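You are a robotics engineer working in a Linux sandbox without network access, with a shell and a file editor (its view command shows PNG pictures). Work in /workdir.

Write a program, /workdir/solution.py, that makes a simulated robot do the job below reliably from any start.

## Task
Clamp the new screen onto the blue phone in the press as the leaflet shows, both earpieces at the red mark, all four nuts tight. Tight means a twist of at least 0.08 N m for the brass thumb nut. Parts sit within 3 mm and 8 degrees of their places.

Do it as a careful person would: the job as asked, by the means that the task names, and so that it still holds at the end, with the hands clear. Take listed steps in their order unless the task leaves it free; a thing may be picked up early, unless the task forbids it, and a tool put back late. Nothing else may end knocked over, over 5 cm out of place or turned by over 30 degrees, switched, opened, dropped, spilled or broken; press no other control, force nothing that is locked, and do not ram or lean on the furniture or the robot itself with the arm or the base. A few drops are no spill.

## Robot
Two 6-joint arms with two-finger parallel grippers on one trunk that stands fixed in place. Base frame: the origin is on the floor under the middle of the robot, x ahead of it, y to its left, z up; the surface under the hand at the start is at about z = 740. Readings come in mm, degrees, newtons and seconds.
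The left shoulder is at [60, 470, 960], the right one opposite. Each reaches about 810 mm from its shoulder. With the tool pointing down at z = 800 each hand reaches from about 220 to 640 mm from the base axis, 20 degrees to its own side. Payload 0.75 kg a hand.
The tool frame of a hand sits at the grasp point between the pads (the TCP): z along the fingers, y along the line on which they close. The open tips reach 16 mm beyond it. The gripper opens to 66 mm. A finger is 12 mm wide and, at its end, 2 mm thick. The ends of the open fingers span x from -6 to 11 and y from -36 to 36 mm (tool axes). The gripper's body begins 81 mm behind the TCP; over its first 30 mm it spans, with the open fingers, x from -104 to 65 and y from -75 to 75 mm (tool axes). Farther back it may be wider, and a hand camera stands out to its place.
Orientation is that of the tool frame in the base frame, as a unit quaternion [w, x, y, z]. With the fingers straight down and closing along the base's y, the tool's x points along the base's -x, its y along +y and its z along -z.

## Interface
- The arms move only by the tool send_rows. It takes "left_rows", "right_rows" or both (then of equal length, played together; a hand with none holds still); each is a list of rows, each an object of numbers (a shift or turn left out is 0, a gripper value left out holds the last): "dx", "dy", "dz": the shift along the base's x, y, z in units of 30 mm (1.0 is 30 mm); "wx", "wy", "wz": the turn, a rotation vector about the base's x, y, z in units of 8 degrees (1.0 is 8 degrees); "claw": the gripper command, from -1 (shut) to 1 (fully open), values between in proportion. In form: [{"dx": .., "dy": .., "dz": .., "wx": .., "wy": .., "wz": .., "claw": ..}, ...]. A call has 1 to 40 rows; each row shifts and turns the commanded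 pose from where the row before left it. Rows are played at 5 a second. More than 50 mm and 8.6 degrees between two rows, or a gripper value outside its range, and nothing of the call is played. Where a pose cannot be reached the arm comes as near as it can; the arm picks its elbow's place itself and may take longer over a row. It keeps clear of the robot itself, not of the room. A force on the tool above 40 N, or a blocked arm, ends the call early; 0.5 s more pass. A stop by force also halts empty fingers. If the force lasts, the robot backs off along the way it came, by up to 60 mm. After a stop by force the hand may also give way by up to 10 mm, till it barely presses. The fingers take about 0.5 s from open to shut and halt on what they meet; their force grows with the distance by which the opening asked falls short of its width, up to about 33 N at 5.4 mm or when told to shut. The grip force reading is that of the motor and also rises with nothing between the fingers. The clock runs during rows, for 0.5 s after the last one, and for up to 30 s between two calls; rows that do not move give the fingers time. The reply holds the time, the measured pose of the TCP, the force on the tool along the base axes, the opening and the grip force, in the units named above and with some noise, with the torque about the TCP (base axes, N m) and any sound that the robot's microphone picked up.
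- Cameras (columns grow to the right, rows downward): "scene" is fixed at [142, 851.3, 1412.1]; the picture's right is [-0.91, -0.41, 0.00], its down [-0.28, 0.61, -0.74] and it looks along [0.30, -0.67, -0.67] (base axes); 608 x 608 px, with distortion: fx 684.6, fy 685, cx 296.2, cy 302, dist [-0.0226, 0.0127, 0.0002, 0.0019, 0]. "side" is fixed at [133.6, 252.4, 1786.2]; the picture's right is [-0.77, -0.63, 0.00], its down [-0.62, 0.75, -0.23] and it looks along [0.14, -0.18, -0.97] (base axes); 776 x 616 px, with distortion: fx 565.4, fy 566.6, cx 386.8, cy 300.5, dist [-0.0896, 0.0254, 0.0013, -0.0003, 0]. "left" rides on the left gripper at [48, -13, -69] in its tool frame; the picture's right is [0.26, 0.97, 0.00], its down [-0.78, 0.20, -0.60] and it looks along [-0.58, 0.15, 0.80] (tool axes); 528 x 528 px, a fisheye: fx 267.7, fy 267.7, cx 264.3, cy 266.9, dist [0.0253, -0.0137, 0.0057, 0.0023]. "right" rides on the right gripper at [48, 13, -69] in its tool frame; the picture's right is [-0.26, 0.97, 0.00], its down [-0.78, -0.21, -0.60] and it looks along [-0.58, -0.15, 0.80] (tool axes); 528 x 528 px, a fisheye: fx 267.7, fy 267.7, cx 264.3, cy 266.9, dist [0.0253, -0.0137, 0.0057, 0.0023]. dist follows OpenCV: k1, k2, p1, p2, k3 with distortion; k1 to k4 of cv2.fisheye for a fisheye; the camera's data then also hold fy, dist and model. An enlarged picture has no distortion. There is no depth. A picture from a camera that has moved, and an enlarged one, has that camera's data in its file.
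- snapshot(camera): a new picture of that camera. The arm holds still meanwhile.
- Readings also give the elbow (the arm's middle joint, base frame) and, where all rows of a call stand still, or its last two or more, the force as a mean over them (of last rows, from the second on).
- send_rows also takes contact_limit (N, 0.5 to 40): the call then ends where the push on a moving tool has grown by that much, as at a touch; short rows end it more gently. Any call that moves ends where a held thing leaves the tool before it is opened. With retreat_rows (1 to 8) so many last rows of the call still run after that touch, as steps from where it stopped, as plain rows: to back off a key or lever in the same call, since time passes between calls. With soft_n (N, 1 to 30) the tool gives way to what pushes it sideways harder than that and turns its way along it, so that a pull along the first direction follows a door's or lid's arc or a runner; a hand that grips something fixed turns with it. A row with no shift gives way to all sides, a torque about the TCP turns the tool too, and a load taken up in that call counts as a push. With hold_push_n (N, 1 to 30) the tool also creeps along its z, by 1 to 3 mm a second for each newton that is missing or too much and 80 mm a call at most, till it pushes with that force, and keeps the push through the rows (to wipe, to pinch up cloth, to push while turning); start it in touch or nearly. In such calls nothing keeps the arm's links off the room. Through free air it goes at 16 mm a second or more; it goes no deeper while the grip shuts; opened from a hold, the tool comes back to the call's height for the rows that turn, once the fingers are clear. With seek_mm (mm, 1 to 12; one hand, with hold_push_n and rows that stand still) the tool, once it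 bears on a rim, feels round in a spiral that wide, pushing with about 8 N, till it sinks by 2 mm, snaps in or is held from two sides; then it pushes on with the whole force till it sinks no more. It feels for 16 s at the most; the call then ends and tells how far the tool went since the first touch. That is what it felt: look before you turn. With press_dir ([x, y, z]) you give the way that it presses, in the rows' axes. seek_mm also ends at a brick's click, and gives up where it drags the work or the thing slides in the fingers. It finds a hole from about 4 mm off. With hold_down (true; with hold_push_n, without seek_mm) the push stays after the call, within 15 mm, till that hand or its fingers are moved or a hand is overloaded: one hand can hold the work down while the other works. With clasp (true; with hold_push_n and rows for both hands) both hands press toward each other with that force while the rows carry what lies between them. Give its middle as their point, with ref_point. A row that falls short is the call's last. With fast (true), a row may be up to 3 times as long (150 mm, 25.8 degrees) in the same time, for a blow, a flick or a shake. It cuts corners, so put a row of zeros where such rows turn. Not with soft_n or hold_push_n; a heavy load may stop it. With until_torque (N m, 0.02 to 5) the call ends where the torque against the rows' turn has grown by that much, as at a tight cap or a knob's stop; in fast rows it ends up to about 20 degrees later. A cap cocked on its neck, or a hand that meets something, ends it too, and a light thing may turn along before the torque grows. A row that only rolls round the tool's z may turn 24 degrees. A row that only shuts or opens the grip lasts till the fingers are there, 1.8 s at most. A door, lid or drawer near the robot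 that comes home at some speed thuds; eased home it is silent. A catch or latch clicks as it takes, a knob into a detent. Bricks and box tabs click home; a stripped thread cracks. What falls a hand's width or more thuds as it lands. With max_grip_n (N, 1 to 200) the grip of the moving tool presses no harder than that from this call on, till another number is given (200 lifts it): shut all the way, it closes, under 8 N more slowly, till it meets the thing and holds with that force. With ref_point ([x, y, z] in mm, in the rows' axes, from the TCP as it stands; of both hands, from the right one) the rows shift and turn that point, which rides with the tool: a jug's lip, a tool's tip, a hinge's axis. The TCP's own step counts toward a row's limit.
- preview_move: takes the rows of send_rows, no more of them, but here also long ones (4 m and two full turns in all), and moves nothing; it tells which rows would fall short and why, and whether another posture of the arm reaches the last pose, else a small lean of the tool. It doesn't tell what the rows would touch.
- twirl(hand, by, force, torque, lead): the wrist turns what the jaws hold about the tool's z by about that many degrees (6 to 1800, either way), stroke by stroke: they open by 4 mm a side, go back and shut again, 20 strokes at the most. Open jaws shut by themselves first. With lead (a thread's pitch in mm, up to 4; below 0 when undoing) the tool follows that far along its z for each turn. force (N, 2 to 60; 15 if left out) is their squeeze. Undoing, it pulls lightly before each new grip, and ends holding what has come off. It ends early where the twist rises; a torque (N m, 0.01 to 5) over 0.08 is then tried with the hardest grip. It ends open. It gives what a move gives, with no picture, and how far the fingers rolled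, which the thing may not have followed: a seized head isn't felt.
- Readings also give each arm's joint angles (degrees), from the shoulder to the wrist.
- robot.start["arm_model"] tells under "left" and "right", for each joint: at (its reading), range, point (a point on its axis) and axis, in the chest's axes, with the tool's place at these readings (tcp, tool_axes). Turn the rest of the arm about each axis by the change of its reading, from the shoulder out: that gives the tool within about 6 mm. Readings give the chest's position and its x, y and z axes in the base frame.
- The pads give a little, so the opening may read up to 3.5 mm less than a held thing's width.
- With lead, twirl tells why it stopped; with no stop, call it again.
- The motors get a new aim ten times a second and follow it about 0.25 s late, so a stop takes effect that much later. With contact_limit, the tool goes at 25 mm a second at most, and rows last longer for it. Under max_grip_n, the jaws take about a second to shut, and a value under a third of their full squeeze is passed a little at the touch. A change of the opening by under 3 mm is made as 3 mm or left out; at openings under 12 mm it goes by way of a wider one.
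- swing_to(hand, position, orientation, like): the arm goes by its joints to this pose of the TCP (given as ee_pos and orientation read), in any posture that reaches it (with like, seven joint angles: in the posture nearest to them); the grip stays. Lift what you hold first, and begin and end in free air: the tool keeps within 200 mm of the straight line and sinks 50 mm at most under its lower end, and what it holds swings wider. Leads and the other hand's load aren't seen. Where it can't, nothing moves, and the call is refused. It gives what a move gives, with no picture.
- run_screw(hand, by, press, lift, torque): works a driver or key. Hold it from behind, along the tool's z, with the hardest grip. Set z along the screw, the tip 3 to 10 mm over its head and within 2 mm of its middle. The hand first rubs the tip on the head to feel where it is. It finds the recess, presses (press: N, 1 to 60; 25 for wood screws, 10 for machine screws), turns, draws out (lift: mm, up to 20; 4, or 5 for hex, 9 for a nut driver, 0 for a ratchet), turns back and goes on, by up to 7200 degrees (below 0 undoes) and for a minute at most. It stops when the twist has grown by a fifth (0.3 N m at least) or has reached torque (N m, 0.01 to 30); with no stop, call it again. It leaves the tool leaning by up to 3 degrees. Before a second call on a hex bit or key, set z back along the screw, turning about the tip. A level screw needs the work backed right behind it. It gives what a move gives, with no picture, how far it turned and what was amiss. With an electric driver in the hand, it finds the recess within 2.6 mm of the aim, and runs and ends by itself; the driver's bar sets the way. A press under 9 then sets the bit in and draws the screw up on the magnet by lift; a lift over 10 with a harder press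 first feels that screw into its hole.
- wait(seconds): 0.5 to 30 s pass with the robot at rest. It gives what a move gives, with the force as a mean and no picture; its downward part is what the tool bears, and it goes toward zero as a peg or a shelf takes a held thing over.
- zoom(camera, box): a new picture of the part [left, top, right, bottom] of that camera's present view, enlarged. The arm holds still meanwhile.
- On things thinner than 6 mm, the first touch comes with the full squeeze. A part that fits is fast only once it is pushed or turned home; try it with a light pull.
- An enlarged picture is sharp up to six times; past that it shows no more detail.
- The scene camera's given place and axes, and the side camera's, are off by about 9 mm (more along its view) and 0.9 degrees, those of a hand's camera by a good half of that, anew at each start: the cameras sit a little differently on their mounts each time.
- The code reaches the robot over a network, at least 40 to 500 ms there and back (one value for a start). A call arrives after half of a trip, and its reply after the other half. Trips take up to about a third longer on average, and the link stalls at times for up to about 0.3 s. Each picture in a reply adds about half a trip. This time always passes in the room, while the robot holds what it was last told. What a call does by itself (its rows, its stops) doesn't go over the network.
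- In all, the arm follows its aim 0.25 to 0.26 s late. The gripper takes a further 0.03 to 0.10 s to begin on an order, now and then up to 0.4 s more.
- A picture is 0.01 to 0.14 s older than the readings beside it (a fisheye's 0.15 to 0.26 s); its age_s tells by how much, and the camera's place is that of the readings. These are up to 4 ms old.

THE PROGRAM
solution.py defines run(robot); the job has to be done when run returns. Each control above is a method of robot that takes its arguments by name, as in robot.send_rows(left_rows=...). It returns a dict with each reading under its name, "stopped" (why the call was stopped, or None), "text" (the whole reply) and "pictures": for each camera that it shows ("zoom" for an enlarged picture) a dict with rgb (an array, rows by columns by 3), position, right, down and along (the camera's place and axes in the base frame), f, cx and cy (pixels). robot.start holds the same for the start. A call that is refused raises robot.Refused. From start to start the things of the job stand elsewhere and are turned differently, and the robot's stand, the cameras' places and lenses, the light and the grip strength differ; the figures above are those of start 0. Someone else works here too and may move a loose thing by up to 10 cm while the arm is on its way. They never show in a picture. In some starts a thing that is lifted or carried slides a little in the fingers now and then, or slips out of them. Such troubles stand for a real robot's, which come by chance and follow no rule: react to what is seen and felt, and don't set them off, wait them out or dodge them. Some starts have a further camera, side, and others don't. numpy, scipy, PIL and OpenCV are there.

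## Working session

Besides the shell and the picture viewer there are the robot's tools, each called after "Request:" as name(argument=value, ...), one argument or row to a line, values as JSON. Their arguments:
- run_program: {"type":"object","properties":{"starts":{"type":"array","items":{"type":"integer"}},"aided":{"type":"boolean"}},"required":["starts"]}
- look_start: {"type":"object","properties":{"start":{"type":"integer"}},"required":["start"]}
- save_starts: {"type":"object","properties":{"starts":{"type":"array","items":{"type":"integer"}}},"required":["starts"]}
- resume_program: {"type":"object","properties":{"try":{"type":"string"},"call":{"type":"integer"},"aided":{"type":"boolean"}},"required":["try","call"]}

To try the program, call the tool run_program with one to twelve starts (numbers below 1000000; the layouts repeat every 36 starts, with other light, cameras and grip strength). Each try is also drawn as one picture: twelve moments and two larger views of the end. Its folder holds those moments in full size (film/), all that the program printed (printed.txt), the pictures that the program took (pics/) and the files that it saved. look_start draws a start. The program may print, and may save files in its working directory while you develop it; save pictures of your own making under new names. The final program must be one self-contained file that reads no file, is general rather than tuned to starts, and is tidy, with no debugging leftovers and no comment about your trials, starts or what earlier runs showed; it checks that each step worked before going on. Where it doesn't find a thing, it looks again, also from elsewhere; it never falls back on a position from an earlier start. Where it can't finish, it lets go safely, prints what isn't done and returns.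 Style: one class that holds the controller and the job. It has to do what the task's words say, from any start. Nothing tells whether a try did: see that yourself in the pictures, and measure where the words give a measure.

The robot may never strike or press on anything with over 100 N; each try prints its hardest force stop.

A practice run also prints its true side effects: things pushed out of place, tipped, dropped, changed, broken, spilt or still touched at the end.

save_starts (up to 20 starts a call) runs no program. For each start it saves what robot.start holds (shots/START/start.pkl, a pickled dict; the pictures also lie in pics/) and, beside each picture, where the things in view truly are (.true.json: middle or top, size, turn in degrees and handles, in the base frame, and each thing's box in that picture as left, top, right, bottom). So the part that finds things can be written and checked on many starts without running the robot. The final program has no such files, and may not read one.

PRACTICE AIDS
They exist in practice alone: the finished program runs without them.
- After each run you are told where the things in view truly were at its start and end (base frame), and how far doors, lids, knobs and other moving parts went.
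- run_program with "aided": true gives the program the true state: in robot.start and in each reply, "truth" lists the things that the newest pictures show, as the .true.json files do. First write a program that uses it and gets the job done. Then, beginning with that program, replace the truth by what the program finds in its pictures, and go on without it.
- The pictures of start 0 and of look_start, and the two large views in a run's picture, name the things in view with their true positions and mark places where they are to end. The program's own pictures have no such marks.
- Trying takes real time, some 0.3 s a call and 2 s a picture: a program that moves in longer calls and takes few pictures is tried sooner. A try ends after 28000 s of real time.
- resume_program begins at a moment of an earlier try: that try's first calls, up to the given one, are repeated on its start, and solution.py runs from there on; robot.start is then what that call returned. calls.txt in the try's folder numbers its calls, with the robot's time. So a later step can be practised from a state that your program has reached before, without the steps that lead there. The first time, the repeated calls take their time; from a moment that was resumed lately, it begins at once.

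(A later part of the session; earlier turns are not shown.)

View /tmp/a.png

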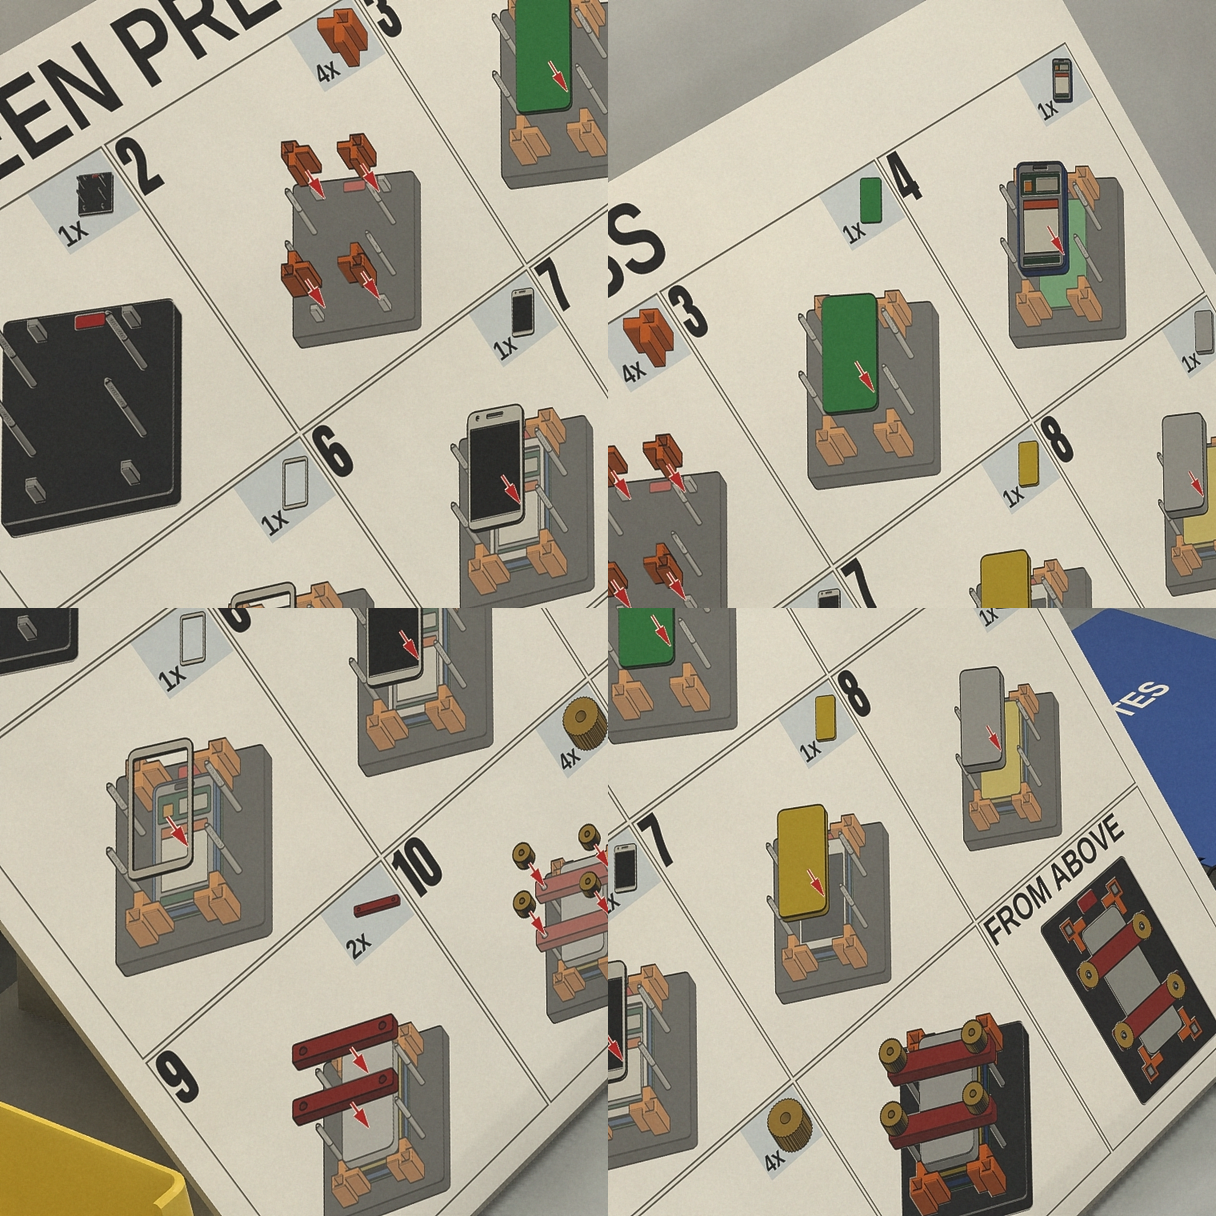

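View /tmp/b.png

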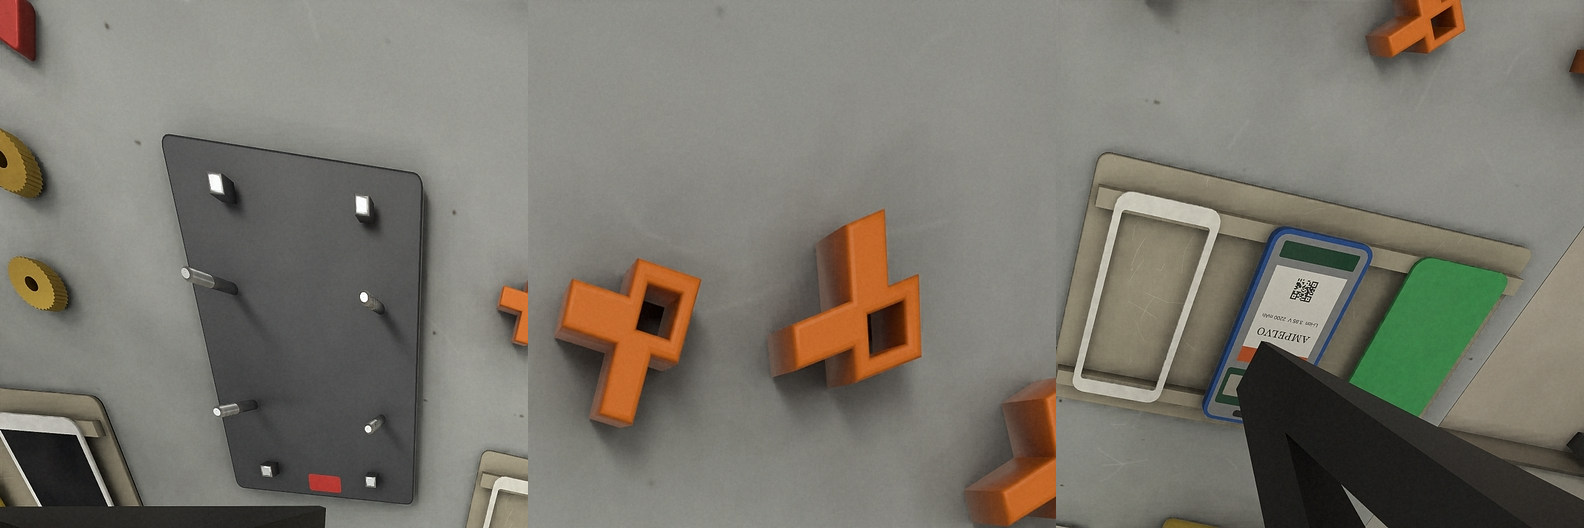

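View /tmp/c.png

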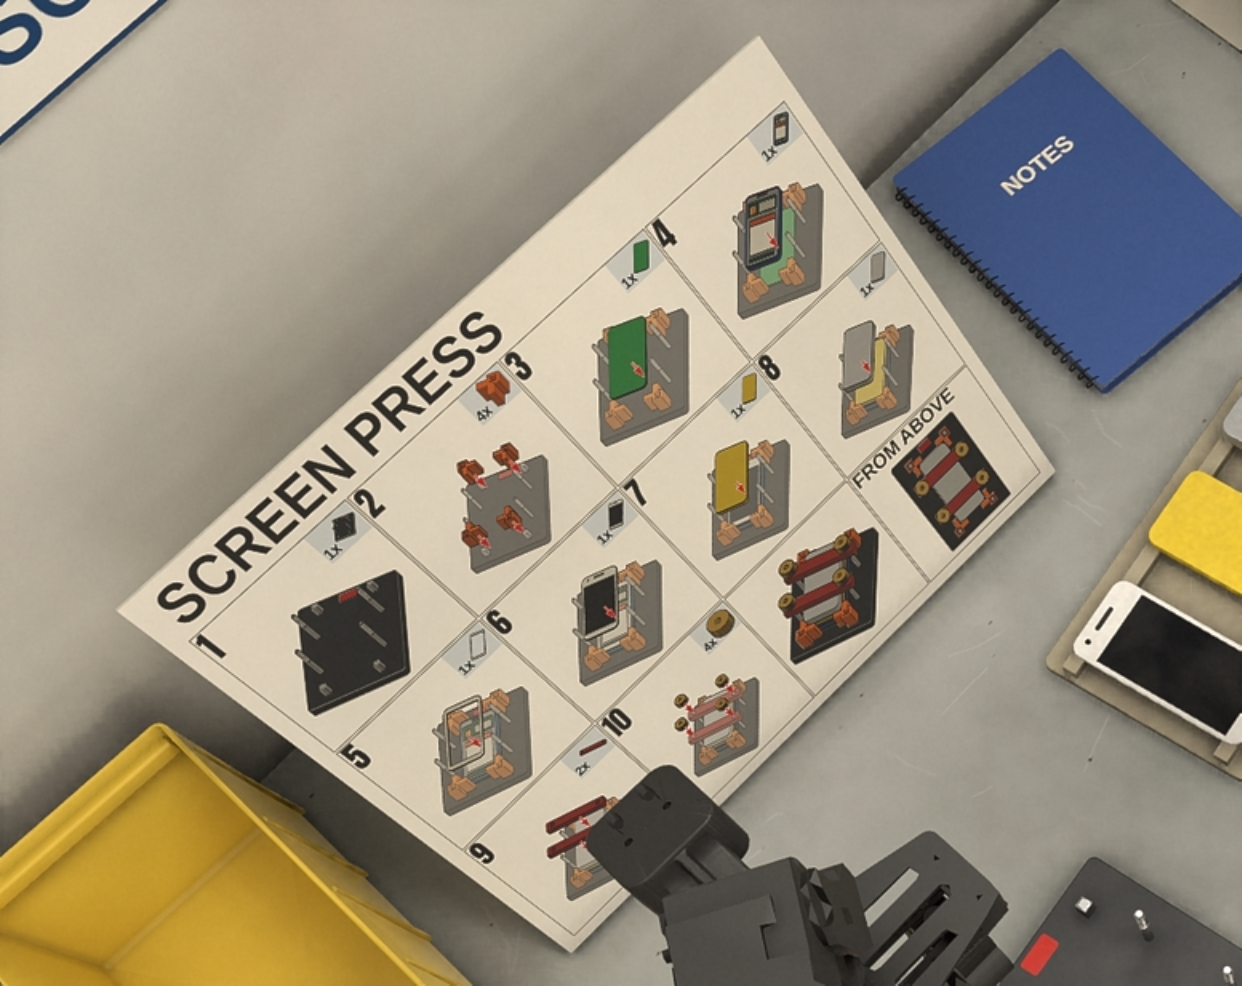

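```bash
cd /workdir; cat > /tmp/t.py <<'E'
import json,glob,numpy as np
for i in range(18):
    T={}
    for f in glob.glob(f'shots/{i}/pics/*.true.json'):
        for t in json.load(open(f))['things']:
            T[(t['name'],tuple(t['centre']))]=t
    o=[]
    for k in sorted(T):
        c=np.array(k[1][:2]);l=np.hypot(*(c-[60,470]));r=np.hypot(*(c-[60,-470]))
        n=k[0].split()[-1][:5]
        o.append(f"{n} {l:.0f}/{r:.0f}" if n=='press' else f"{n} {min(l,r):.0f}{'L' if l<r else 'R'}")
    print(i,' '.join(o))
E
python3 /tmp/t.py
cat > solution.py <<'E'
import numpy as np, cv2, time, os, sys
from scipy.spatial.transform import Rotation as Rot
def run(robot):
    print(os.getcwd(), os.listdir('.'), sys.version, os.cpu_count())
    print([a for a in dir(robot) if not a.startswith('_')])
    t=time.time()
    r=robot.send_rows(left_rows=[{}]*2); print(r['text'],list(r['pictures']),[k for k in r],time.time()-t)
    t=time.time()
    r=robot.send_rows(left_rows=[{}]*2); print(r['left_ee_pos'],time.time()-t)
    t=time.time()
    r=robot.send_rows(left_rows=[{'dz':-1,'dy':-1}]*3+[{}]*2); print(r['text'],time.time()-t)
    t=time.time()
    r=robot.wait(seconds=1); print(r['text'],time.time()-t)
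    t=time.time()
    r=robot.snapshot(camera='left'); print(r['text'],list(r),time.time()-t)
    t=time.time()
    r=robot.zoom(camera='left',box=[100,100,300,300]); print(r['text'],list(r),time.time()-t)
    t=time.time()
    r=robot.preview_move(left_rows=[{'dx':10}]); print(r['text'],list(r),time.time()-t)
    t=time.time()
    r=robot.swing_to(hand='left',position=[330,160,900],orientation=[0,0,1,0]); print(r['text'],list(r),time.time()-t)
    t=time.time()
    r=robot.wait(seconds=10); print(r['left_ee_pos'],time.time()-t)
    t=time.time()
    r=robot.send_rows(left_rows=[{'dx':0.1}]*30); print(r['left_ee_pos'],time.time()-t)
    t=time.time()
    r=robot.send_rows(left_rows=[{'dx':-0.1}]*30); print(r['left_ee_pos'],time.time()-t)
    for i in range(8):
        r=robot.send_rows(left_rows=[{'dx':1/30}]); print(r['left_ee_pos'],r['left_orientation'],r['left_joint angles'],r['left_force'])
    for i in range(6):
        r=robot.send_rows(left_rows=[{'dz':1/30}]); print(r['left_ee_pos'],r['left_orientation'],r['left_joint angles'],r['left_force'])
E
```

```text
0 nut 533R nut 497R nut 557R pad 409L scree 629R phone 413L stop 270L stop 244L stop 260L stop 315L plate 543R bar 478R bar 343R press 437/700 bezel 436L pad 581R
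1 nut 477R nut 408R nut 489R pad 483L scree 603R phone 521L stop 238L stop 356L stop 335L stop 431L plate 540R bar 280R bar 333R press 580/663 bezel 568L pad 566R
2 nut 472L nut 498R nut 431R pad 500L scree 614R phone 503L stop 492R stop 370L stop 347L stop 436L plate 510R bar 399R bar 322R press 607/663 bezel 519L pad 558R
3 nut 498R nut 550R nut 525R pad 575L scree 660R phone 570L stop 328L stop 502L stop 555L stop 385L plate 564R bar 400L bar 527R press 625/752 bezel 576L pad 608R
4 nut 453R nut 528R nut 444R pad 459L scree 632R phone 466L stop 344L stop 377L stop 320L stop 303L plate 558R bar 458R bar 343R press 586/666 bezel 490L pad 590R
5 nut 476R nut 367R nut 449R pad 559L scree 616R phone 590L stop 532L stop 508L stop 435L stop 430L plate 520R bar 325R bar 455R press 650/643 bezel 631L pad 563R
6 nut 509L nut 555R nut 421R pad 568L scree 659R phone 597L stop 354L stop 405L stop 539L stop 459L plate 554R bar 443L bar 352R press 631/705 bezel 636L pad 602R
7 nut 380R nut 478R nut 445R pad 526L scree 574R phone 528L stop 340L stop 307L stop 517R stop 477L plate 483R bar 512R bar 278R press 627/624 bezel 544L pad 524R
8 nut 458R nut 442R nut 422R pad 397L scree 582R phone 449L stop 377L stop 330L stop 507L stop 507R plate 505R bar 395R bar 313R press 623/617 bezel 511L pad 538R
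9 nut 445R nut 407R nut 503R pad 515L scree 604R phone 531L stop 333L stop 297L stop 293L stop 397L plate 490R bar 526L bar 323R press 558/716 bezel 562L pad 543R
10 nut 504R nut 420R nut 491R pad 465L scree 587R phone 490L stop 478L stop 384L stop 405L stop 342L plate 508R bar 410R bar 336R press 551/634 bezel 528L pad 542R
11 nut 377R nut 457R nut 342R pad 476L scree 600R phone 503L stop 476L stop 505R stop 416L stop 321L plate 504R bar 347R bar 400L press 562/645 bezel 542L pad 547R
12 nut 384R nut 382R nut 325R pad 431L scree 507R phone 479L stop 244L stop 405L stop 455R stop 397L plate 468R bar 495L bar 301R press 588/612 bezel 536L pad 480R
13 nut 366R nut 328R nut 489R pad 544L scree 640R phone 594L stop 512L stop 420L stop 382L stop 525L plate 534R bar 459R bar 323R press 682/659 bezel 652L pad 583R
14 nut 443R nut 444R nut 561R pad 533L scree 670R phone 545L stop 296L stop 370L stop 457L stop 380L plate 569R bar 329R bar 498R press 632/699 bezel 571L pad 615R
15 nut 527R nut 524R nut 481R pad 429L scree 632R phone 464L stop 424L stop 282L stop 278L stop 644L plate 527R bar 425R bar 337R press 560/657 bezel 511L pad 575R
16 nut 504R nut 453R nut 539R pad 465L scree 599R phone 483L stop 335L stop 322L stop 338L stop 398L plate 503R bar 378R bar 452L press 569/729 bezel 515L pad 546R
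17 nut 562R nut 531R nut 448R pad 575L scree 671R phone 570L stop 319L stop 315L stop 407L stop 437L plate 546R bar 449R bar 481L press 582/777 bezel 578L pad 606R
```

Request:
run_program(
  starts=[0],
)

```text
start 0: the program ran to its end; ended at 41 s after 25 calls; force stops 0; side effects: none; picture: runs/003_start0/film.png
truly, at the start (base frame, mm): screen press middle [367.0, 159.0, 772.0], turned -83.0 degrees; orange corner stop middle [312.0, 404.0, 752.0], turned 45.0 degrees; orange corner stop middle [301.0, 509.0, 752.0], turned 17.0 degrees; orange corner stop middle [296.0, 338.0, 752.0], turned 31.0 degrees; orange corner stop middle [315.0, 285.0, 752.0], turned 89.0 degrees; green rubber pad middle [468.0, 497.0, 754.0], turned -89.0 degrees; open blue phone middle [469.0, 411.0, 757.0], turned -89.0 degrees; white screen bezel middle [471.0, 325.0, 754.0], turned -89.0 degrees; new phone screen middle [503.0, -24.0, 754.0], turned -82.0 degrees; yellow rubber pad middle [515.0, -109.0, 756.0], turned -82.0 degrees; pressure plate middle [528.0, -194.0, 758.0], turned -82.0 degrees; red clamp bar middle [248.0, -30.0, 745.0], turned -110.0 degrees; red clamp bar middle [295.0, -220.0, 745.0], turned -108.0 degrees; brass thumb nut middle [315.0, -2.0, 747.0], turned -62.0 degrees; brass thumb nut middle [366.0, -5.0, 747.0], turned -130.0 degrees; brass thumb nut middle [347.0, -64.0, 747.0], turned 68.0 degrees
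truly, at the end (base frame, mm): screen press middle [367.0, 159.0, 772.0], turned -83.0 degrees; orange corner stop middle [312.0, 404.0, 752.0], turned 45.0 degrees; orange corner stop middle [301.0, 509.0, 752.0], turned 17.0 degrees; orange corner stop middle [296.0, 338.0, 752.0], turned 31.0 degrees; orange corner stop middle [315.0, 285.0, 752.0], turned 89.0 degrees; green rubber pad middle [468.0, 497.0, 754.0], turned -89.0 degrees; open blue phone middle [469.0, 411.0, 757.0], turned -89.0 degrees; white screen bezel middle [471.0, 325.0, 754.0], turned -89.0 degrees; new phone screen middle [503.0, -24.0, 754.0], turned -82.0 degrees; yellow rubber pad middle [515.0, -109.0, 756.0], turned -82.0 degrees; pressure plate middle [528.0, -194.0, 758.0], turned -82.0 degrees; red clamp bar middle [248.0, -30.0, 745.0], turned -110.0 degrees; red clamp bar middle [295.0, -220.0, 745.0], turned -108.0 degrees; brass thumb nut middle [315.0, -2.0, 747.0], turned -62.0 degrees; brass thumb nut middle [366.0, -5.0, 747.0], turned -130.0 degrees; brass thumb nut middle [347.0, -64.0, 747.0], turned 68.0 degrees
_joint angles: [48.8, 18.0, 0.0, 99.5, 0.2, 64.4, 48.2]
left_elbow: [159.0, 358.0, 1226.9]
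right_ee_pos: [286.4, -30.6, 1071.9]
right_orientation: [-0.007, -0.003, 1.0, -0.01]
right_force: [-1.7, -3.7, -2.1]
right_moment: [0.04, -0.08, 0.01]
right_width: 65.9
right_finger_force: 0.1
right_joint angles: [62.6, 33.0, 0.0, 39.1, 0.3, 109.3, 62.2]
right_elbow: [158.2, -281.0, 1178.8]
chest position: [0.1, -0.2, 960.1]
chest axes: [[1.0, 0.0, 0.0], [0.0, 1.0, 0.0], [0.0, 0.0, 1.0]] ['stopped', 'text', 'time_s', 'left_ee_pos', 'left_orientation', 'left_force', 'left_moment', 'left_width', 'left_finger_force', 'left_joint angles', 'left_elbow', 'right_ee_pos', 'right_orientation', 'right_force', 'right_moment', 'right_width', 'right_finger_force', 'right_joint angles', 'right_elbow', 'chest position', 'chest axes', 'pictures'] 0.4075620174407959
[328.0, 163.0, 888.7] 3.6431162357330322
[414.0, 161.6, 891.3] 2.7678747177124023
[331.0, 163.3, 888.4] 2.6718688011169434
[330.9, 163.4, 888.4] [-0.011, 0.002, 1.0, 0.011] [48.5, 18.1, 0.0, 99.4, 0.2, 64.3, 48.1] [7.8, -8.4, -1.4]
[330.8, 163.4, 888.4] [-0.011, 0.002, 1.0, 0.011] [48.5, 18.1, 0.0, 99.5, 0.2, 64.3, 48.1] [6.5, -6.3, -1.7]
[330.8, 163.4, 888.5] [-0.011, 0.002, 1.0, 0.011] [48.5, 18.1, 0.0, 99.5, 0.2, 64.3, 48.1] [4.8, -4.1, -1.4]
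[330.8, 163.4, 888.5] [-0.011, 0.002, 1.0, 0.011] [48.5, 18.1, 0.0, 99.5, 0.2, 64.3, 48.1] [1.0, -0.2, -3.3]
[330.7, 163.4, 888.7] [-0.012, 0.002, 1.0, 0.011] [48.5, 18.1, 0.0, 99.4, 0.2, 64.4, 48.1] [-0.4, -0.9, -3.4]
[330.8, 163.4, 888.8] [-0.012, 0.002, 1.0, 0.011] [48.5, 18.1, 0.0, 99.4, 0.2, 64.4, 48.1] [-3.2, 2.5, -2.9]
[330.9, 163.3, 888.9] [-0.011, 0.002, 1.0, 0.011] [48.5, 18.1, 0.0, 99.4, 0.2, 64.4, 48.1] [-5.0, 4.2, -2.4]
[332.2, 163.6, 889.6] [-0.012, 0.001, 1.0, 0.01] [48.3, 18.1, 0.0, 99.2, 0.2, 64.5, 48.1] [-5.0, 4.0, -2.0]
[332.4, 163.2, 890.8] [-0.012, 0.001, 1.0, 0.011] [48.3, 18.1, 0.0, 99.0, 0.2, 64.9, 48.0] [-5.0, 4.2, -3.1]
[332.6, 163.1, 890.9] [-0.012, 0.001, 1.0, 0.011] [48.3, 18.1, 0.0, 98.9, 0.2, 64.9, 48.0] [-4.3, 3.0, -3.5]
[332.7, 163.5, 891.8] [-0.012, 0.001, 1.0, 0.012] [48.3, 18.1, 0.0, 98.7, 0.2, 65.2, 48.0] [-4.3, 3.2, -4.1]
[332.8, 163.4, 892.0] [-0.012, 0.001, 1.0, 0.012] [48.3, 18.1, 0.0, 98.7, 0.2, 65.2, 48.0] [-3.1, 2.3, -2.1]
[333.0, 163.4, 892.5] [-0.013, 0.001, 1.0, 0.012] [48.2, 18.1, 0.0, 98.6, 0.2, 65.4, 48.0] [-4.0, 3.2, -4.0]
[333.0, 163.5, 892.7] [-0.013, 0.001, 1.0, 0.012] [48.2, 18.1, 0.0, 98.5, 0.2, 65.5, 48.0] [-2.1, 1.6, -3.2]
```

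```bash
cd /workdir; grep -v -E "^(right_|chest|left_elbow|left_moment)" runs/003_start0/printed.txt | cut -c1-420; cat runs/003_start0/calls.txt | head -14; ls runs/003_start0/pics | head -30
```

```text
/workdir/runs/003_start0 ['.link', 'solution.py', 'printed.txt', 'pics'] 3.13.15 (main, Aug  5 2026, 12:25:43) [GCC 15.3.0] 2
['Refused', 'start']
time_s: 1.0
left_ee_pos: [391.7, 263.3, 997.3]
left_orientation: [-0.011, 0.001, 1.0, 0.006]
left_force: [-3.8, 2.2, -2.0]
left_mean force: [-3.08, 1.75, -1.38]
left_width: 65.9
left_finger_force: 0.0
left_joint angles: [31.9, 7.9, 0.0, 92.0, 0.1, 81.5, 31.7]
left joints allow a turn about the tool's z of: [200.0, -140.0]
[391.7, 263.2, 997.3] 0.3560645580291748
time_s: 3.5
left_ee_pos: [389.2, 176.9, 908.4]
left_orientation: [-0.011, 0.004, 1.0, 0.009]
left_force: [-7.5, 7.8, 0.4]
left_mean force: [-7.6, 7.57, -0.99]
left_width: 65.9
left_finger_force: 0.1
left_joint angles: [41.6, 21.8, 0.0, 89.3, 0.1, 70.5, 41.2]
left joints allow a turn about the tool's z of: [210.0, -130.0]
time_s: 5.1
left_ee_pos: [389.5, 176.6, 908.5]
left_orientation: [-0.01, 0.003, 1.0, 0.008]
left_force: [-5.5, 5.5, 0.2]
left_mean force: [-7.12, 7.03, -0.2]
left_width: 65.9
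left_finger_force: 0.1
left_joint angles: [41.6, 21.9, 0.0, 89.3, 0.1, 70.4, 41.2]
taken ['stopped', 'text', 'taken', 'pictures'] 0.7866470813751221
2.03 times; it has an f, cx and cy of its own ['stopped', 'text', '2.03 times; it has an f, cx and cy of its own', 'pictures'] 0.4551424980163574
left hand would fall short: row 1 (row 1: the arm is stretched; short by 129.0 mm and 0.0 degrees; no clear posture reaches the last pose from here) ['stopped', 'text', 'left hand would fall short', 'pictures'] 0.10515451431274414
time_s: 6.4
left_ee_pos: [329.1, 162.2, 888.6]
left_orientation: [-0.011, 0.004, 1.0, 0.011]
left_force: [6.7, -8.0, -0.1]
left_width: 65.9
left_finger_force: 0.0
left_joint angles: [48.8, 18.0, 0.0, 99.5, 0.2, 64.4, 48.2]
[328.0, 163.0, 888.7] 3.6431162357330322
[414.0, 161.6, 891.3] 2.7678747177124023
[331.0, 163.3, 888.4] 2.6718688011169434
[330.9, 163.4, 888.4] [-0.011, 0.002, 1.0, 0.011] [48.5, 18.1, 0.0, 99.4, 0.2, 64.3, 48.1] [7.8, -8.4, -1.4]
[330.8, 163.4, 888.4] [-0.011, 0.002, 1.0, 0.011] [48.5, 18.1, 0.0, 99.5, 0.2, 64.3, 48.1] [6.5, -6.3, -1.7]
[330.8, 163.4, 888.5] [-0.011, 0.002, 1.0, 0.011] [48.5, 18.1, 0.0, 99.5, 0.2, 64.3, 48.1] [4.8, -4.1, -1.4]
[330.8, 163.4, 888.5] [-0.011, 0.002, 1.0, 0.011] [48.5, 18.1, 0.0, 99.5, 0.2, 64.3, 48.1] [1.0, -0.2, -3.3]
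[330.7, 163.4, 888.7] [-0.012, 0.002, 1.0, 0.011] [48.5, 18.1, 0.0, 99.4, 0.2, 64.4, 48.1] [-0.4, -0.9, -3.4]
[330.8, 163.4, 888.8] [-0.012, 0.002, 1.0, 0.011] [48.5, 18.1, 0.0, 99.4, 0.2, 64.4, 48.1] [-3.2, 2.5, -2.9]
[330.9, 163.3, 888.9] [-0.011, 0.002, 1.0, 0.011] [48.5, 18.1, 0.0, 99.4, 0.2, 64.4, 48.1] [-5.0, 4.2, -2.4]
[332.2, 163.6, 889.6] [-0.012, 0.001, 1.0, 0.01] [48.3, 18.1, 0.0, 99.2, 0.2, 64.5, 48.1] [-5.0, 4.0, -2.0]
[332.4, 163.2, 890.8] [-0.012, 0.001, 1.0, 0.011] [48.3, 18.1, 0.0, 99.0, 0.2, 64.9, 48.0] [-5.0, 4.2, -3.1]
[332.6, 163.1, 890.9] [-0.012, 0.001, 1.0, 0.011] [48.3, 18.1, 0.0, 98.9, 0.2, 64.9, 48.0] [-4.3, 3.0, -3.5]
[332.7, 163.5, 891.8] [-0.012, 0.001, 1.0, 0.012] [48.3, 18.1, 0.0, 98.7, 0.2, 65.2, 48.0] [-4.3, 3.2, -4.1]
[332.8, 163.4, 892.0] [-0.012, 0.001, 1.0, 0.012] [48.3, 18.1, 0.0, 98.7, 0.2, 65.2, 48.0] [-3.1, 2.3, -2.1]
[333.0, 163.4, 892.5] [-0.013, 0.001, 1.0, 0.012] [48.2, 18.1, 0.0, 98.6, 0.2, 65.4, 48.0] [-4.0, 3.2, -4.0]
[333.0, 163.5, 892.7] [-0.013, 0.001, 1.0, 0.012] [48.2, 18.1, 0.0, 98.5, 0.2, 65.5, 48.0] [-2.1, 1.6, -3.2]
1 1.0 s send_rows
2 2.0 s send_rows
3 3.5 s send_rows
4 5.1 s wait
5 5.2 s snapshot
6 5.3 s zoom
7 5.4 s preview_move
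8 6.4 s swing_to
9 17.0 s wait
10 23.6 s send_rows
11 30.2 s send_rows
12 30.9 s send_rows
13 31.7 s send_rows
14 32.5 s send_rows
000_left.json
000_left.png
000_right.json
000_right.png
000_scene.json
000_scene.png
000_side.json
000_side.png
006_left.json
006_left.png
007_zoom.json
007_zoom.png
```

```bash
mkdir -p /workdir/dev; cd /workdir; cat > dev/lib0.py <<'E'
import numpy as np, cv2, time, pickle
from scipy.spatial.transform import Rotation as Rot
def Rx(a): return Rot.from_euler('x',a,degrees=True).as_matrix()
def Ry(a): return Rot.from_euler('y',a,degrees=True).as_matrix()
def Rz(a): return Rot.from_euler('z',a,degrees=True).as_matrix()
def T(R=np.eye(3),p=(0,0,0)):
    M=np.eye(4);M[:3,:3]=R;M[:3,3]=p;return M
DOWN=np.diag([-1.,1,-1])
def down(p,yaw=0,lean=0,roll=0): return T(Rz(yaw)@Ry(-lean)@Rx(roll)@DOWN,p)
def pose(r,h):
    q=r[h+'_orientation'];return T(Rot.from_quat([q[1],q[2],q[3],q[0]]).as_matrix(),r[h+'_ee_pos'])
class X:
    def __init__(s,robot):
        s.robot=robot;s.r=robot.start;s.cmd={h:pose(s.r,h) for h in('left','right')};s.log=[];s.claw={'left':1,'right':1}
    def rows(s,h,M,v=20,w=6,claw=None):
        c=s.cmd[h];d=M[:3,3]-c[:3,3];rv=Rot.from_matrix(M[:3,:3]@c[:3,:3].T).as_rotvec(degrees=True)
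        n=int(max(1,np.ceil(np.linalg.norm(d)/v),np.ceil(np.linalg.norm(rv)/w)))
        row=dict(zip(('dx','dy','dz','wx','wy','wz'),map(float,np.r_[d/30/n,rv/8/n])))
        if claw is not None: row['claw']=claw
        return [dict(row) for _ in range(n)]
    def go(s,h,M,v=20,w=6,claw=None,still=0,**k):
        rows=s.rows(h,M,v,w,claw)+[{}]*still
        for i in range(0,len(rows),40):
            s.r=s.robot.send_rows(**{h+'_rows':rows[i:i+40]},**k)
            if s.r['stopped']:
                print('STOP',s.r['stopped']);s.cmd[h]=pose(s.r,h);return s.r
        s.cmd[h]=M.copy();return s.r
    def grip(s,h,c,n=4,**k):
        s.r=s.robot.send_rows(**{h+'_rows':[{'claw':c}]*n},**k);return s.r
    def show(s,h,tag=''):
        r=s.r;print(tag,r['time_s'],r[h+'_ee_pos'],r[h+'_orientation'],'F',r[h+'_force'],'M',r[h+'_moment'],'w',r[h+'_width'],r[h+'_finger_force'],r[h+'_joint angles'],r['stopped'])
    def snap(s,h,tag,box=None):
        p=s.robot.snapshot(camera=h)['pictures'][h] if box is None else s.robot.zoom(camera=h,box=list(map(int,box)))['pictures']['zoom']
        s.log.append(dict(tag=tag,h=h,pic=p,r={k:v for k,v in s.r.items() if k!='pictures'},cmd={k:v.copy() for k,v in s.cmd.items()}));return p
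    def save(s): pickle.dump(s.log,open('log.pkl','wb'))
def project(p,P):
    Q=(np.atleast_2d(P)-p['position'])@np.array([p['right'],p['down'],p['along']]).T
    if p.get('model')=='fisheye':
        r=np.hypot(Q[:,0],Q[:,1]);t=np.arctan2(r,Q[:,2]);k=p['dist'];t2=t*t
        d=t*(1+t2*(k[0]+t2*(k[1]+t2*(k[2]+t2*k[3]))))/np.maximum(r,1e-9);x=Q[:,0]*d;y=Q[:,1]*d
    else:
        x=Q[:,0]/Q[:,2];y=Q[:,1]/Q[:,2]
        if 'dist' in p:
            k=p['dist'];r2=x*x+y*y;g=1+r2*(k[0]+r2*(k[1]+r2*k[4]))
            x,y=x*g+2*k[2]*x*y+k[3]*(r2+2*x*x),y*g+k[2]*(r2+2*y*y)+2*k[3]*x*y
    return np.c_[p['cx']+p['f']*x,p['cy']+p.get('fy',p['f'])*y]
def boxat(p,P,half):
    u=project(p,P)[0];u=np.clip(u,half,528-half);return [u[0]-half,u[1]-half,u[0]+half,u[1]+half]
E
cat > solution.py <<'E'
import sys; sys.path.insert(0,'/workdir/dev')
from lib0 import *
def run(robot):
    x=X(robot);h='left'
    # fingers
    x.go(h,down([330,330,950]),still=2)
    for c in (1,0.5,0,-0.5,-1):
        x.grip(h,c,6);x.show(h,'claw %.1f'%c);x.snap(h,'f%.1f'%c);x.snap(h,'fz%.1f'%c,[130,130,400,330])
    x.grip(h,1)
    P=np.array([367,159,760.])
    for i,(p,yaw,lean) in enumerate([([420,159,880],0,0),([420,159,840],0,0),([340,159,860],0,0),([367,210,850],90,0),([367,110,860],-90,0),([330,159,860],0,25),([367,280,830],90,-10),([330,159,870],-160,0)]):
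        x.go(h,down(p,yaw,lean),still=3);x.show(h);pic=x.snap(h,'p%d'%i);x.snap(h,'pz%d'%i,boxat(pic,P,130))
    x.go(h,down([330,230,900],-60));x.go(h,down([330,230,900],0))
    for i,(p,yaw,lean) in enumerate([([350,285,830],0,0),([315,285,800],0,0),([315,310,810],90,0),([300,285,810],0,25)]):
        x.go(h,down(p,yaw,lean),still=3);x.show(h);pic=x.snap(h,'s%d'%i);x.snap(h,'sz%d'%i,boxat(pic,[315,285,752],70))
    for i,(p,yaw,lean) in enumerate([([520,325,850],0,0),([470,325,800],0,0),([520,411,850],0,0),([470,411,800],0,0),([470,450,820],90,0)]):
        x.go(h,down(p,yaw,lean),still=3);x.show(h);pic=x.snap(h,'t%d'%i);x.snap(h,'tz%d'%i,boxat(pic,[470,min(p[1],411),755],130))
    # push test
    x.go(h,down([380,265,850],0),claw=-1)
    x.go(h,down([380,250,775],0),v=10,still=2);x.show(h);x.snap(h,'a')
    x.go(h,down([380,250,745],0),v=2,contact_limit=8);x.show(h,'table');x.snap(h,'b')
    M=x.cmd[h].copy();M[2,3]+=5;x.go(h,M,still=2);x.show(h)
    for i in range(14):
        M=x.cmd[h].copy();M[1,3]-=3;x.go(h,M,v=1,still=1);x.show(h,'push')
        if abs(x.r['left_force'][1])>22 or x.r['stopped']:break
    x.snap(h,'c')
    M=x.cmd[h].copy();M[1,3]+=20;x.go(h,M);M[2,3]+=100;x.go(h,M)
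    h='right'
    for i,(p,P) in enumerate([([380,-64,820],[347,-64,750]),([320,-220,820],[295,-220,745]),([490,-194,830],[528,-194,760]),([450,-60,830],[503,-24,755])]):
        x.go(h,down(p,0,10 if i>1 else 0),still=3);x.show(h);pic=x.snap(h,'r%d'%i);x.snap(h,'rz%d'%i,boxat(pic,P,130 if i else 50))
    for c in (1,0,-1):
        x.grip(h,c,6);x.show(h,'claw %.1f'%c);x.snap(h,'rf%.1f'%c)
    x.save()
E
```

```text
(no output)
```

Request:
run_program(
  starts=[0],
  aided=true,
)

```text
start 0: the program ran to its end; ended at 121 s after 108 calls; force stops 1, the hardest at 40 N; side effects: none; picture: runs/004_start0/film.png
truly, at the start (base frame, mm): screen press middle [367.0, 159.0, 772.0], turned -83.0 degrees; orange corner stop middle [312.0, 404.0, 752.0], turned 45.0 degrees; orange corner stop middle [301.0, 509.0, 752.0], turned 17.0 degrees; orange corner stop middle [296.0, 338.0, 752.0], turned 31.0 degrees; orange corner stop middle [315.0, 285.0, 752.0], turned 89.0 degrees; green rubber pad middle [468.0, 497.0, 754.0], turned -89.0 degrees; open blue phone middle [469.0, 411.0, 757.0], turned -89.0 degrees; white screen bezel middle [471.0, 325.0, 754.0], turned -89.0 degrees; new phone screen middle [503.0, -24.0, 754.0], turned -82.0 degrees; yellow rubber pad middle [515.0, -109.0, 756.0], turned -82.0 degrees; pressure plate middle [528.0, -194.0, 758.0], turned -82.0 degrees; red clamp bar middle [248.0, -30.0, 745.0], turned -110.0 degrees; red clamp bar middle [295.0, -220.0, 745.0], turned -108.0 degrees; brass thumb nut middle [315.0, -2.0, 747.0], turned -62.0 degrees; brass thumb nut middle [366.0, -5.0, 747.0], turned -130.0 degrees; brass thumb nut middle [347.0, -64.0, 747.0], turned 68.0 degrees
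truly, at the end (base frame, mm): screen press middle [368.0, 158.0, 772.0], turned -84.0 degrees; orange corner stop middle [312.0, 404.0, 752.0], turned 45.0 degrees; orange corner stop middle [301.0, 509.0, 752.0], turned 17.0 degrees; orange corner stop middle [296.0, 338.0, 752.0], turned 31.0 degrees; orange corner stop middle [331.0, 310.0, 752.0], turned 129.0 degrees; green rubber pad middle [468.0, 497.0, 754.0], turned -89.0 degrees; open blue phone middle [469.0, 411.0, 757.0], turned -89.0 degrees; white screen bezel middle [471.0, 325.0, 754.0], turned -89.0 degrees; new phone screen middle [503.0, -24.0, 754.0], turned -82.0 degrees; yellow rubber pad middle [515.0, -109.0, 756.0], turned -82.0 degrees; pressure plate middle [528.0, -194.0, 758.0], turned -82.0 degrees; red clamp bar middle [248.0, -30.0, 745.0], turned -110.0 degrees; red clamp bar middle [295.0, -220.0, 745.0], turned -108.0 degrees; brass thumb nut middle [315.0, -2.0, 747.0], turned -62.0 degrees; brass thumb nut middle [366.0, -5.0, 747.0], turned -130.0 degrees; brass thumb nut middle [347.0, -64.0, 747.0], turned 68.0 degrees
.13] w 0.0 23.5 [35.9, 29.7, 0.0, 111.0, 2.3, 41.1, 33.5] None
push 89.3 [369.2, 236.5, 760.9] [-0.018, 0.005, 1.0, -0.003] F [-3.1, 4.8, -0.6] M [-0.09, -0.1, -0.13] w 0.0 23.3 [36.3, 29.7, 0.0, 110.5, 2.3, 41.3, 33.9] None
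push 90.7 [369.6, 234.6, 762.2] [-0.018, 0.003, 1.0, -0.003] F [-8.3, 9.3, 3.1] M [-0.22, -0.17, -0.05] w 0.0 23.2 [36.5, 29.7, 0.0, 110.0, 2.2, 41.8, 34.4] None
push 92.1 [369.7, 234.6, 762.4] [-0.019, 0.002, 1.0, -0.001] F [-10.0, 11.7, 4.4] M [-0.35, -0.25, -0.01] w 0.0 23.4 [36.5, 29.8, 0.0, 109.8, 2.1, 42.2, 34.6] None
push 93.4 [370.1, 234.6, 762.5] [-0.021, -0.002, 1.0, 0.001] F [-11.3, 13.7, 6.6] M [-0.55, -0.35, 0.04] w 0.0 23.3 [36.5, 29.9, 0.0, 109.5, 2.0, 42.6, 35.2] None
push 94.8 [370.4, 234.7, 762.6] [-0.022, -0.004, 1.0, 0.002] F [-11.3, 15.4, 7.8] M [-0.61, -0.3, 0.07] w 0.0 23.7 [36.5, 30.1, 0.0, 109.3, 1.9, 42.9, 35.6] None
push 96.2 [370.6, 234.8, 762.5] [-0.024, -0.006, 1.0, 0.005] F [-13.2, 18.4, 8.8] M [-0.83, -0.61, 0.13] w 0.0 23.1 [36.5, 30.2, 0.0, 109.0, 1.8, 43.4, 35.9] None
push 97.6 [370.7, 234.9, 762.5] [-0.026, -0.009, 1.0, 0.008] F [-15.5, 21.4, 9.7] M [-1.03, -0.67, 0.07] w 0.0 22.8 [36.5, 30.4, 0.0, 108.6, 1.7, 43.9, 36.2] None
push 98.9 [372.6, 233.9, 762.2] [-0.025, -0.011, 1.0, 0.008] F [-15.8, 22.4, 11.6] M [-1.21, -0.75, 0.08] w 0.0 23.1 [36.5, 30.7, 0.0, 108.1, 1.5, 44.1, 36.7] None
 105.3 [375.8, -64.5, 827.0] [0.001, -0.001, 1.0, 0.005] F [0.5, 2.0, 4.3] M [-0.18, 0.05, -0.06] w 65.9 0.1 [51.9, 40.1, 0.0, 74.4, 0.4, 65.0, 51.6] None
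 108.5 [315.5, -223.1, 821.9] [-0.006, -0.002, 1.0, 0.001] F [6.2, 7.6, -4.9] M [-0.12, 0.05, -0.08] w 65.9 0.0 [43.7, 16.4, 0.0, 117.9, 0.8, 46.2, 42.9] None
 111.7 [483.2, -197.9, 831.8] [0.079, -0.003, 0.997, 0.007] F [-10.9, -5.7, 0.2] M [0.12, -0.09, -0.14] w 65.9 0.1 [34.5, 33.4, 0.0, 86.3, -5.5, 52.5, 37.1] None
 114.5 [444.9, -66.4, 830.6] [0.082, -0.004, 0.997, 0.002] F [-8.0, -10.9, 0.9] M [0.04, 0.02, 0.11] w 65.9 0.1 [48.8, 44.7, 0.0, 65.5, -7.7, 63.6, 51.4] None
claw 1.0 116.6 [445.0, -66.2, 830.6] [0.083, -0.004, 0.997, 0.002] F [-7.8, -8.7, 1.6] M [0.07, 0.02, 0.1] w 65.9 0.0 [48.8, 44.7, 0.0, 65.4, -7.7, 63.6, 51.4] None
claw 0.0 118.6 [445.2, -66.0, 830.8] [0.083, -0.004, 0.997, 0.002] F [-10.0, -11.5, 1.2] M [0.19, -0.03, 0.07] w 33.1 0.0 [48.8, 44.8, 0.0, 65.3, -7.7, 63.6, 51.4] None
claw -1.0 120.7 [445.3, -65.9, 830.8] [0.084, -0.004, 0.996, 0.002] F [-4.8, -6.6, 1.5] M [0.0, 0.1, 0.06] w 0.0 25.3 [48.8, 44.8, 0.0, 65.3, -7.8, 63.6, 51.4] None
```

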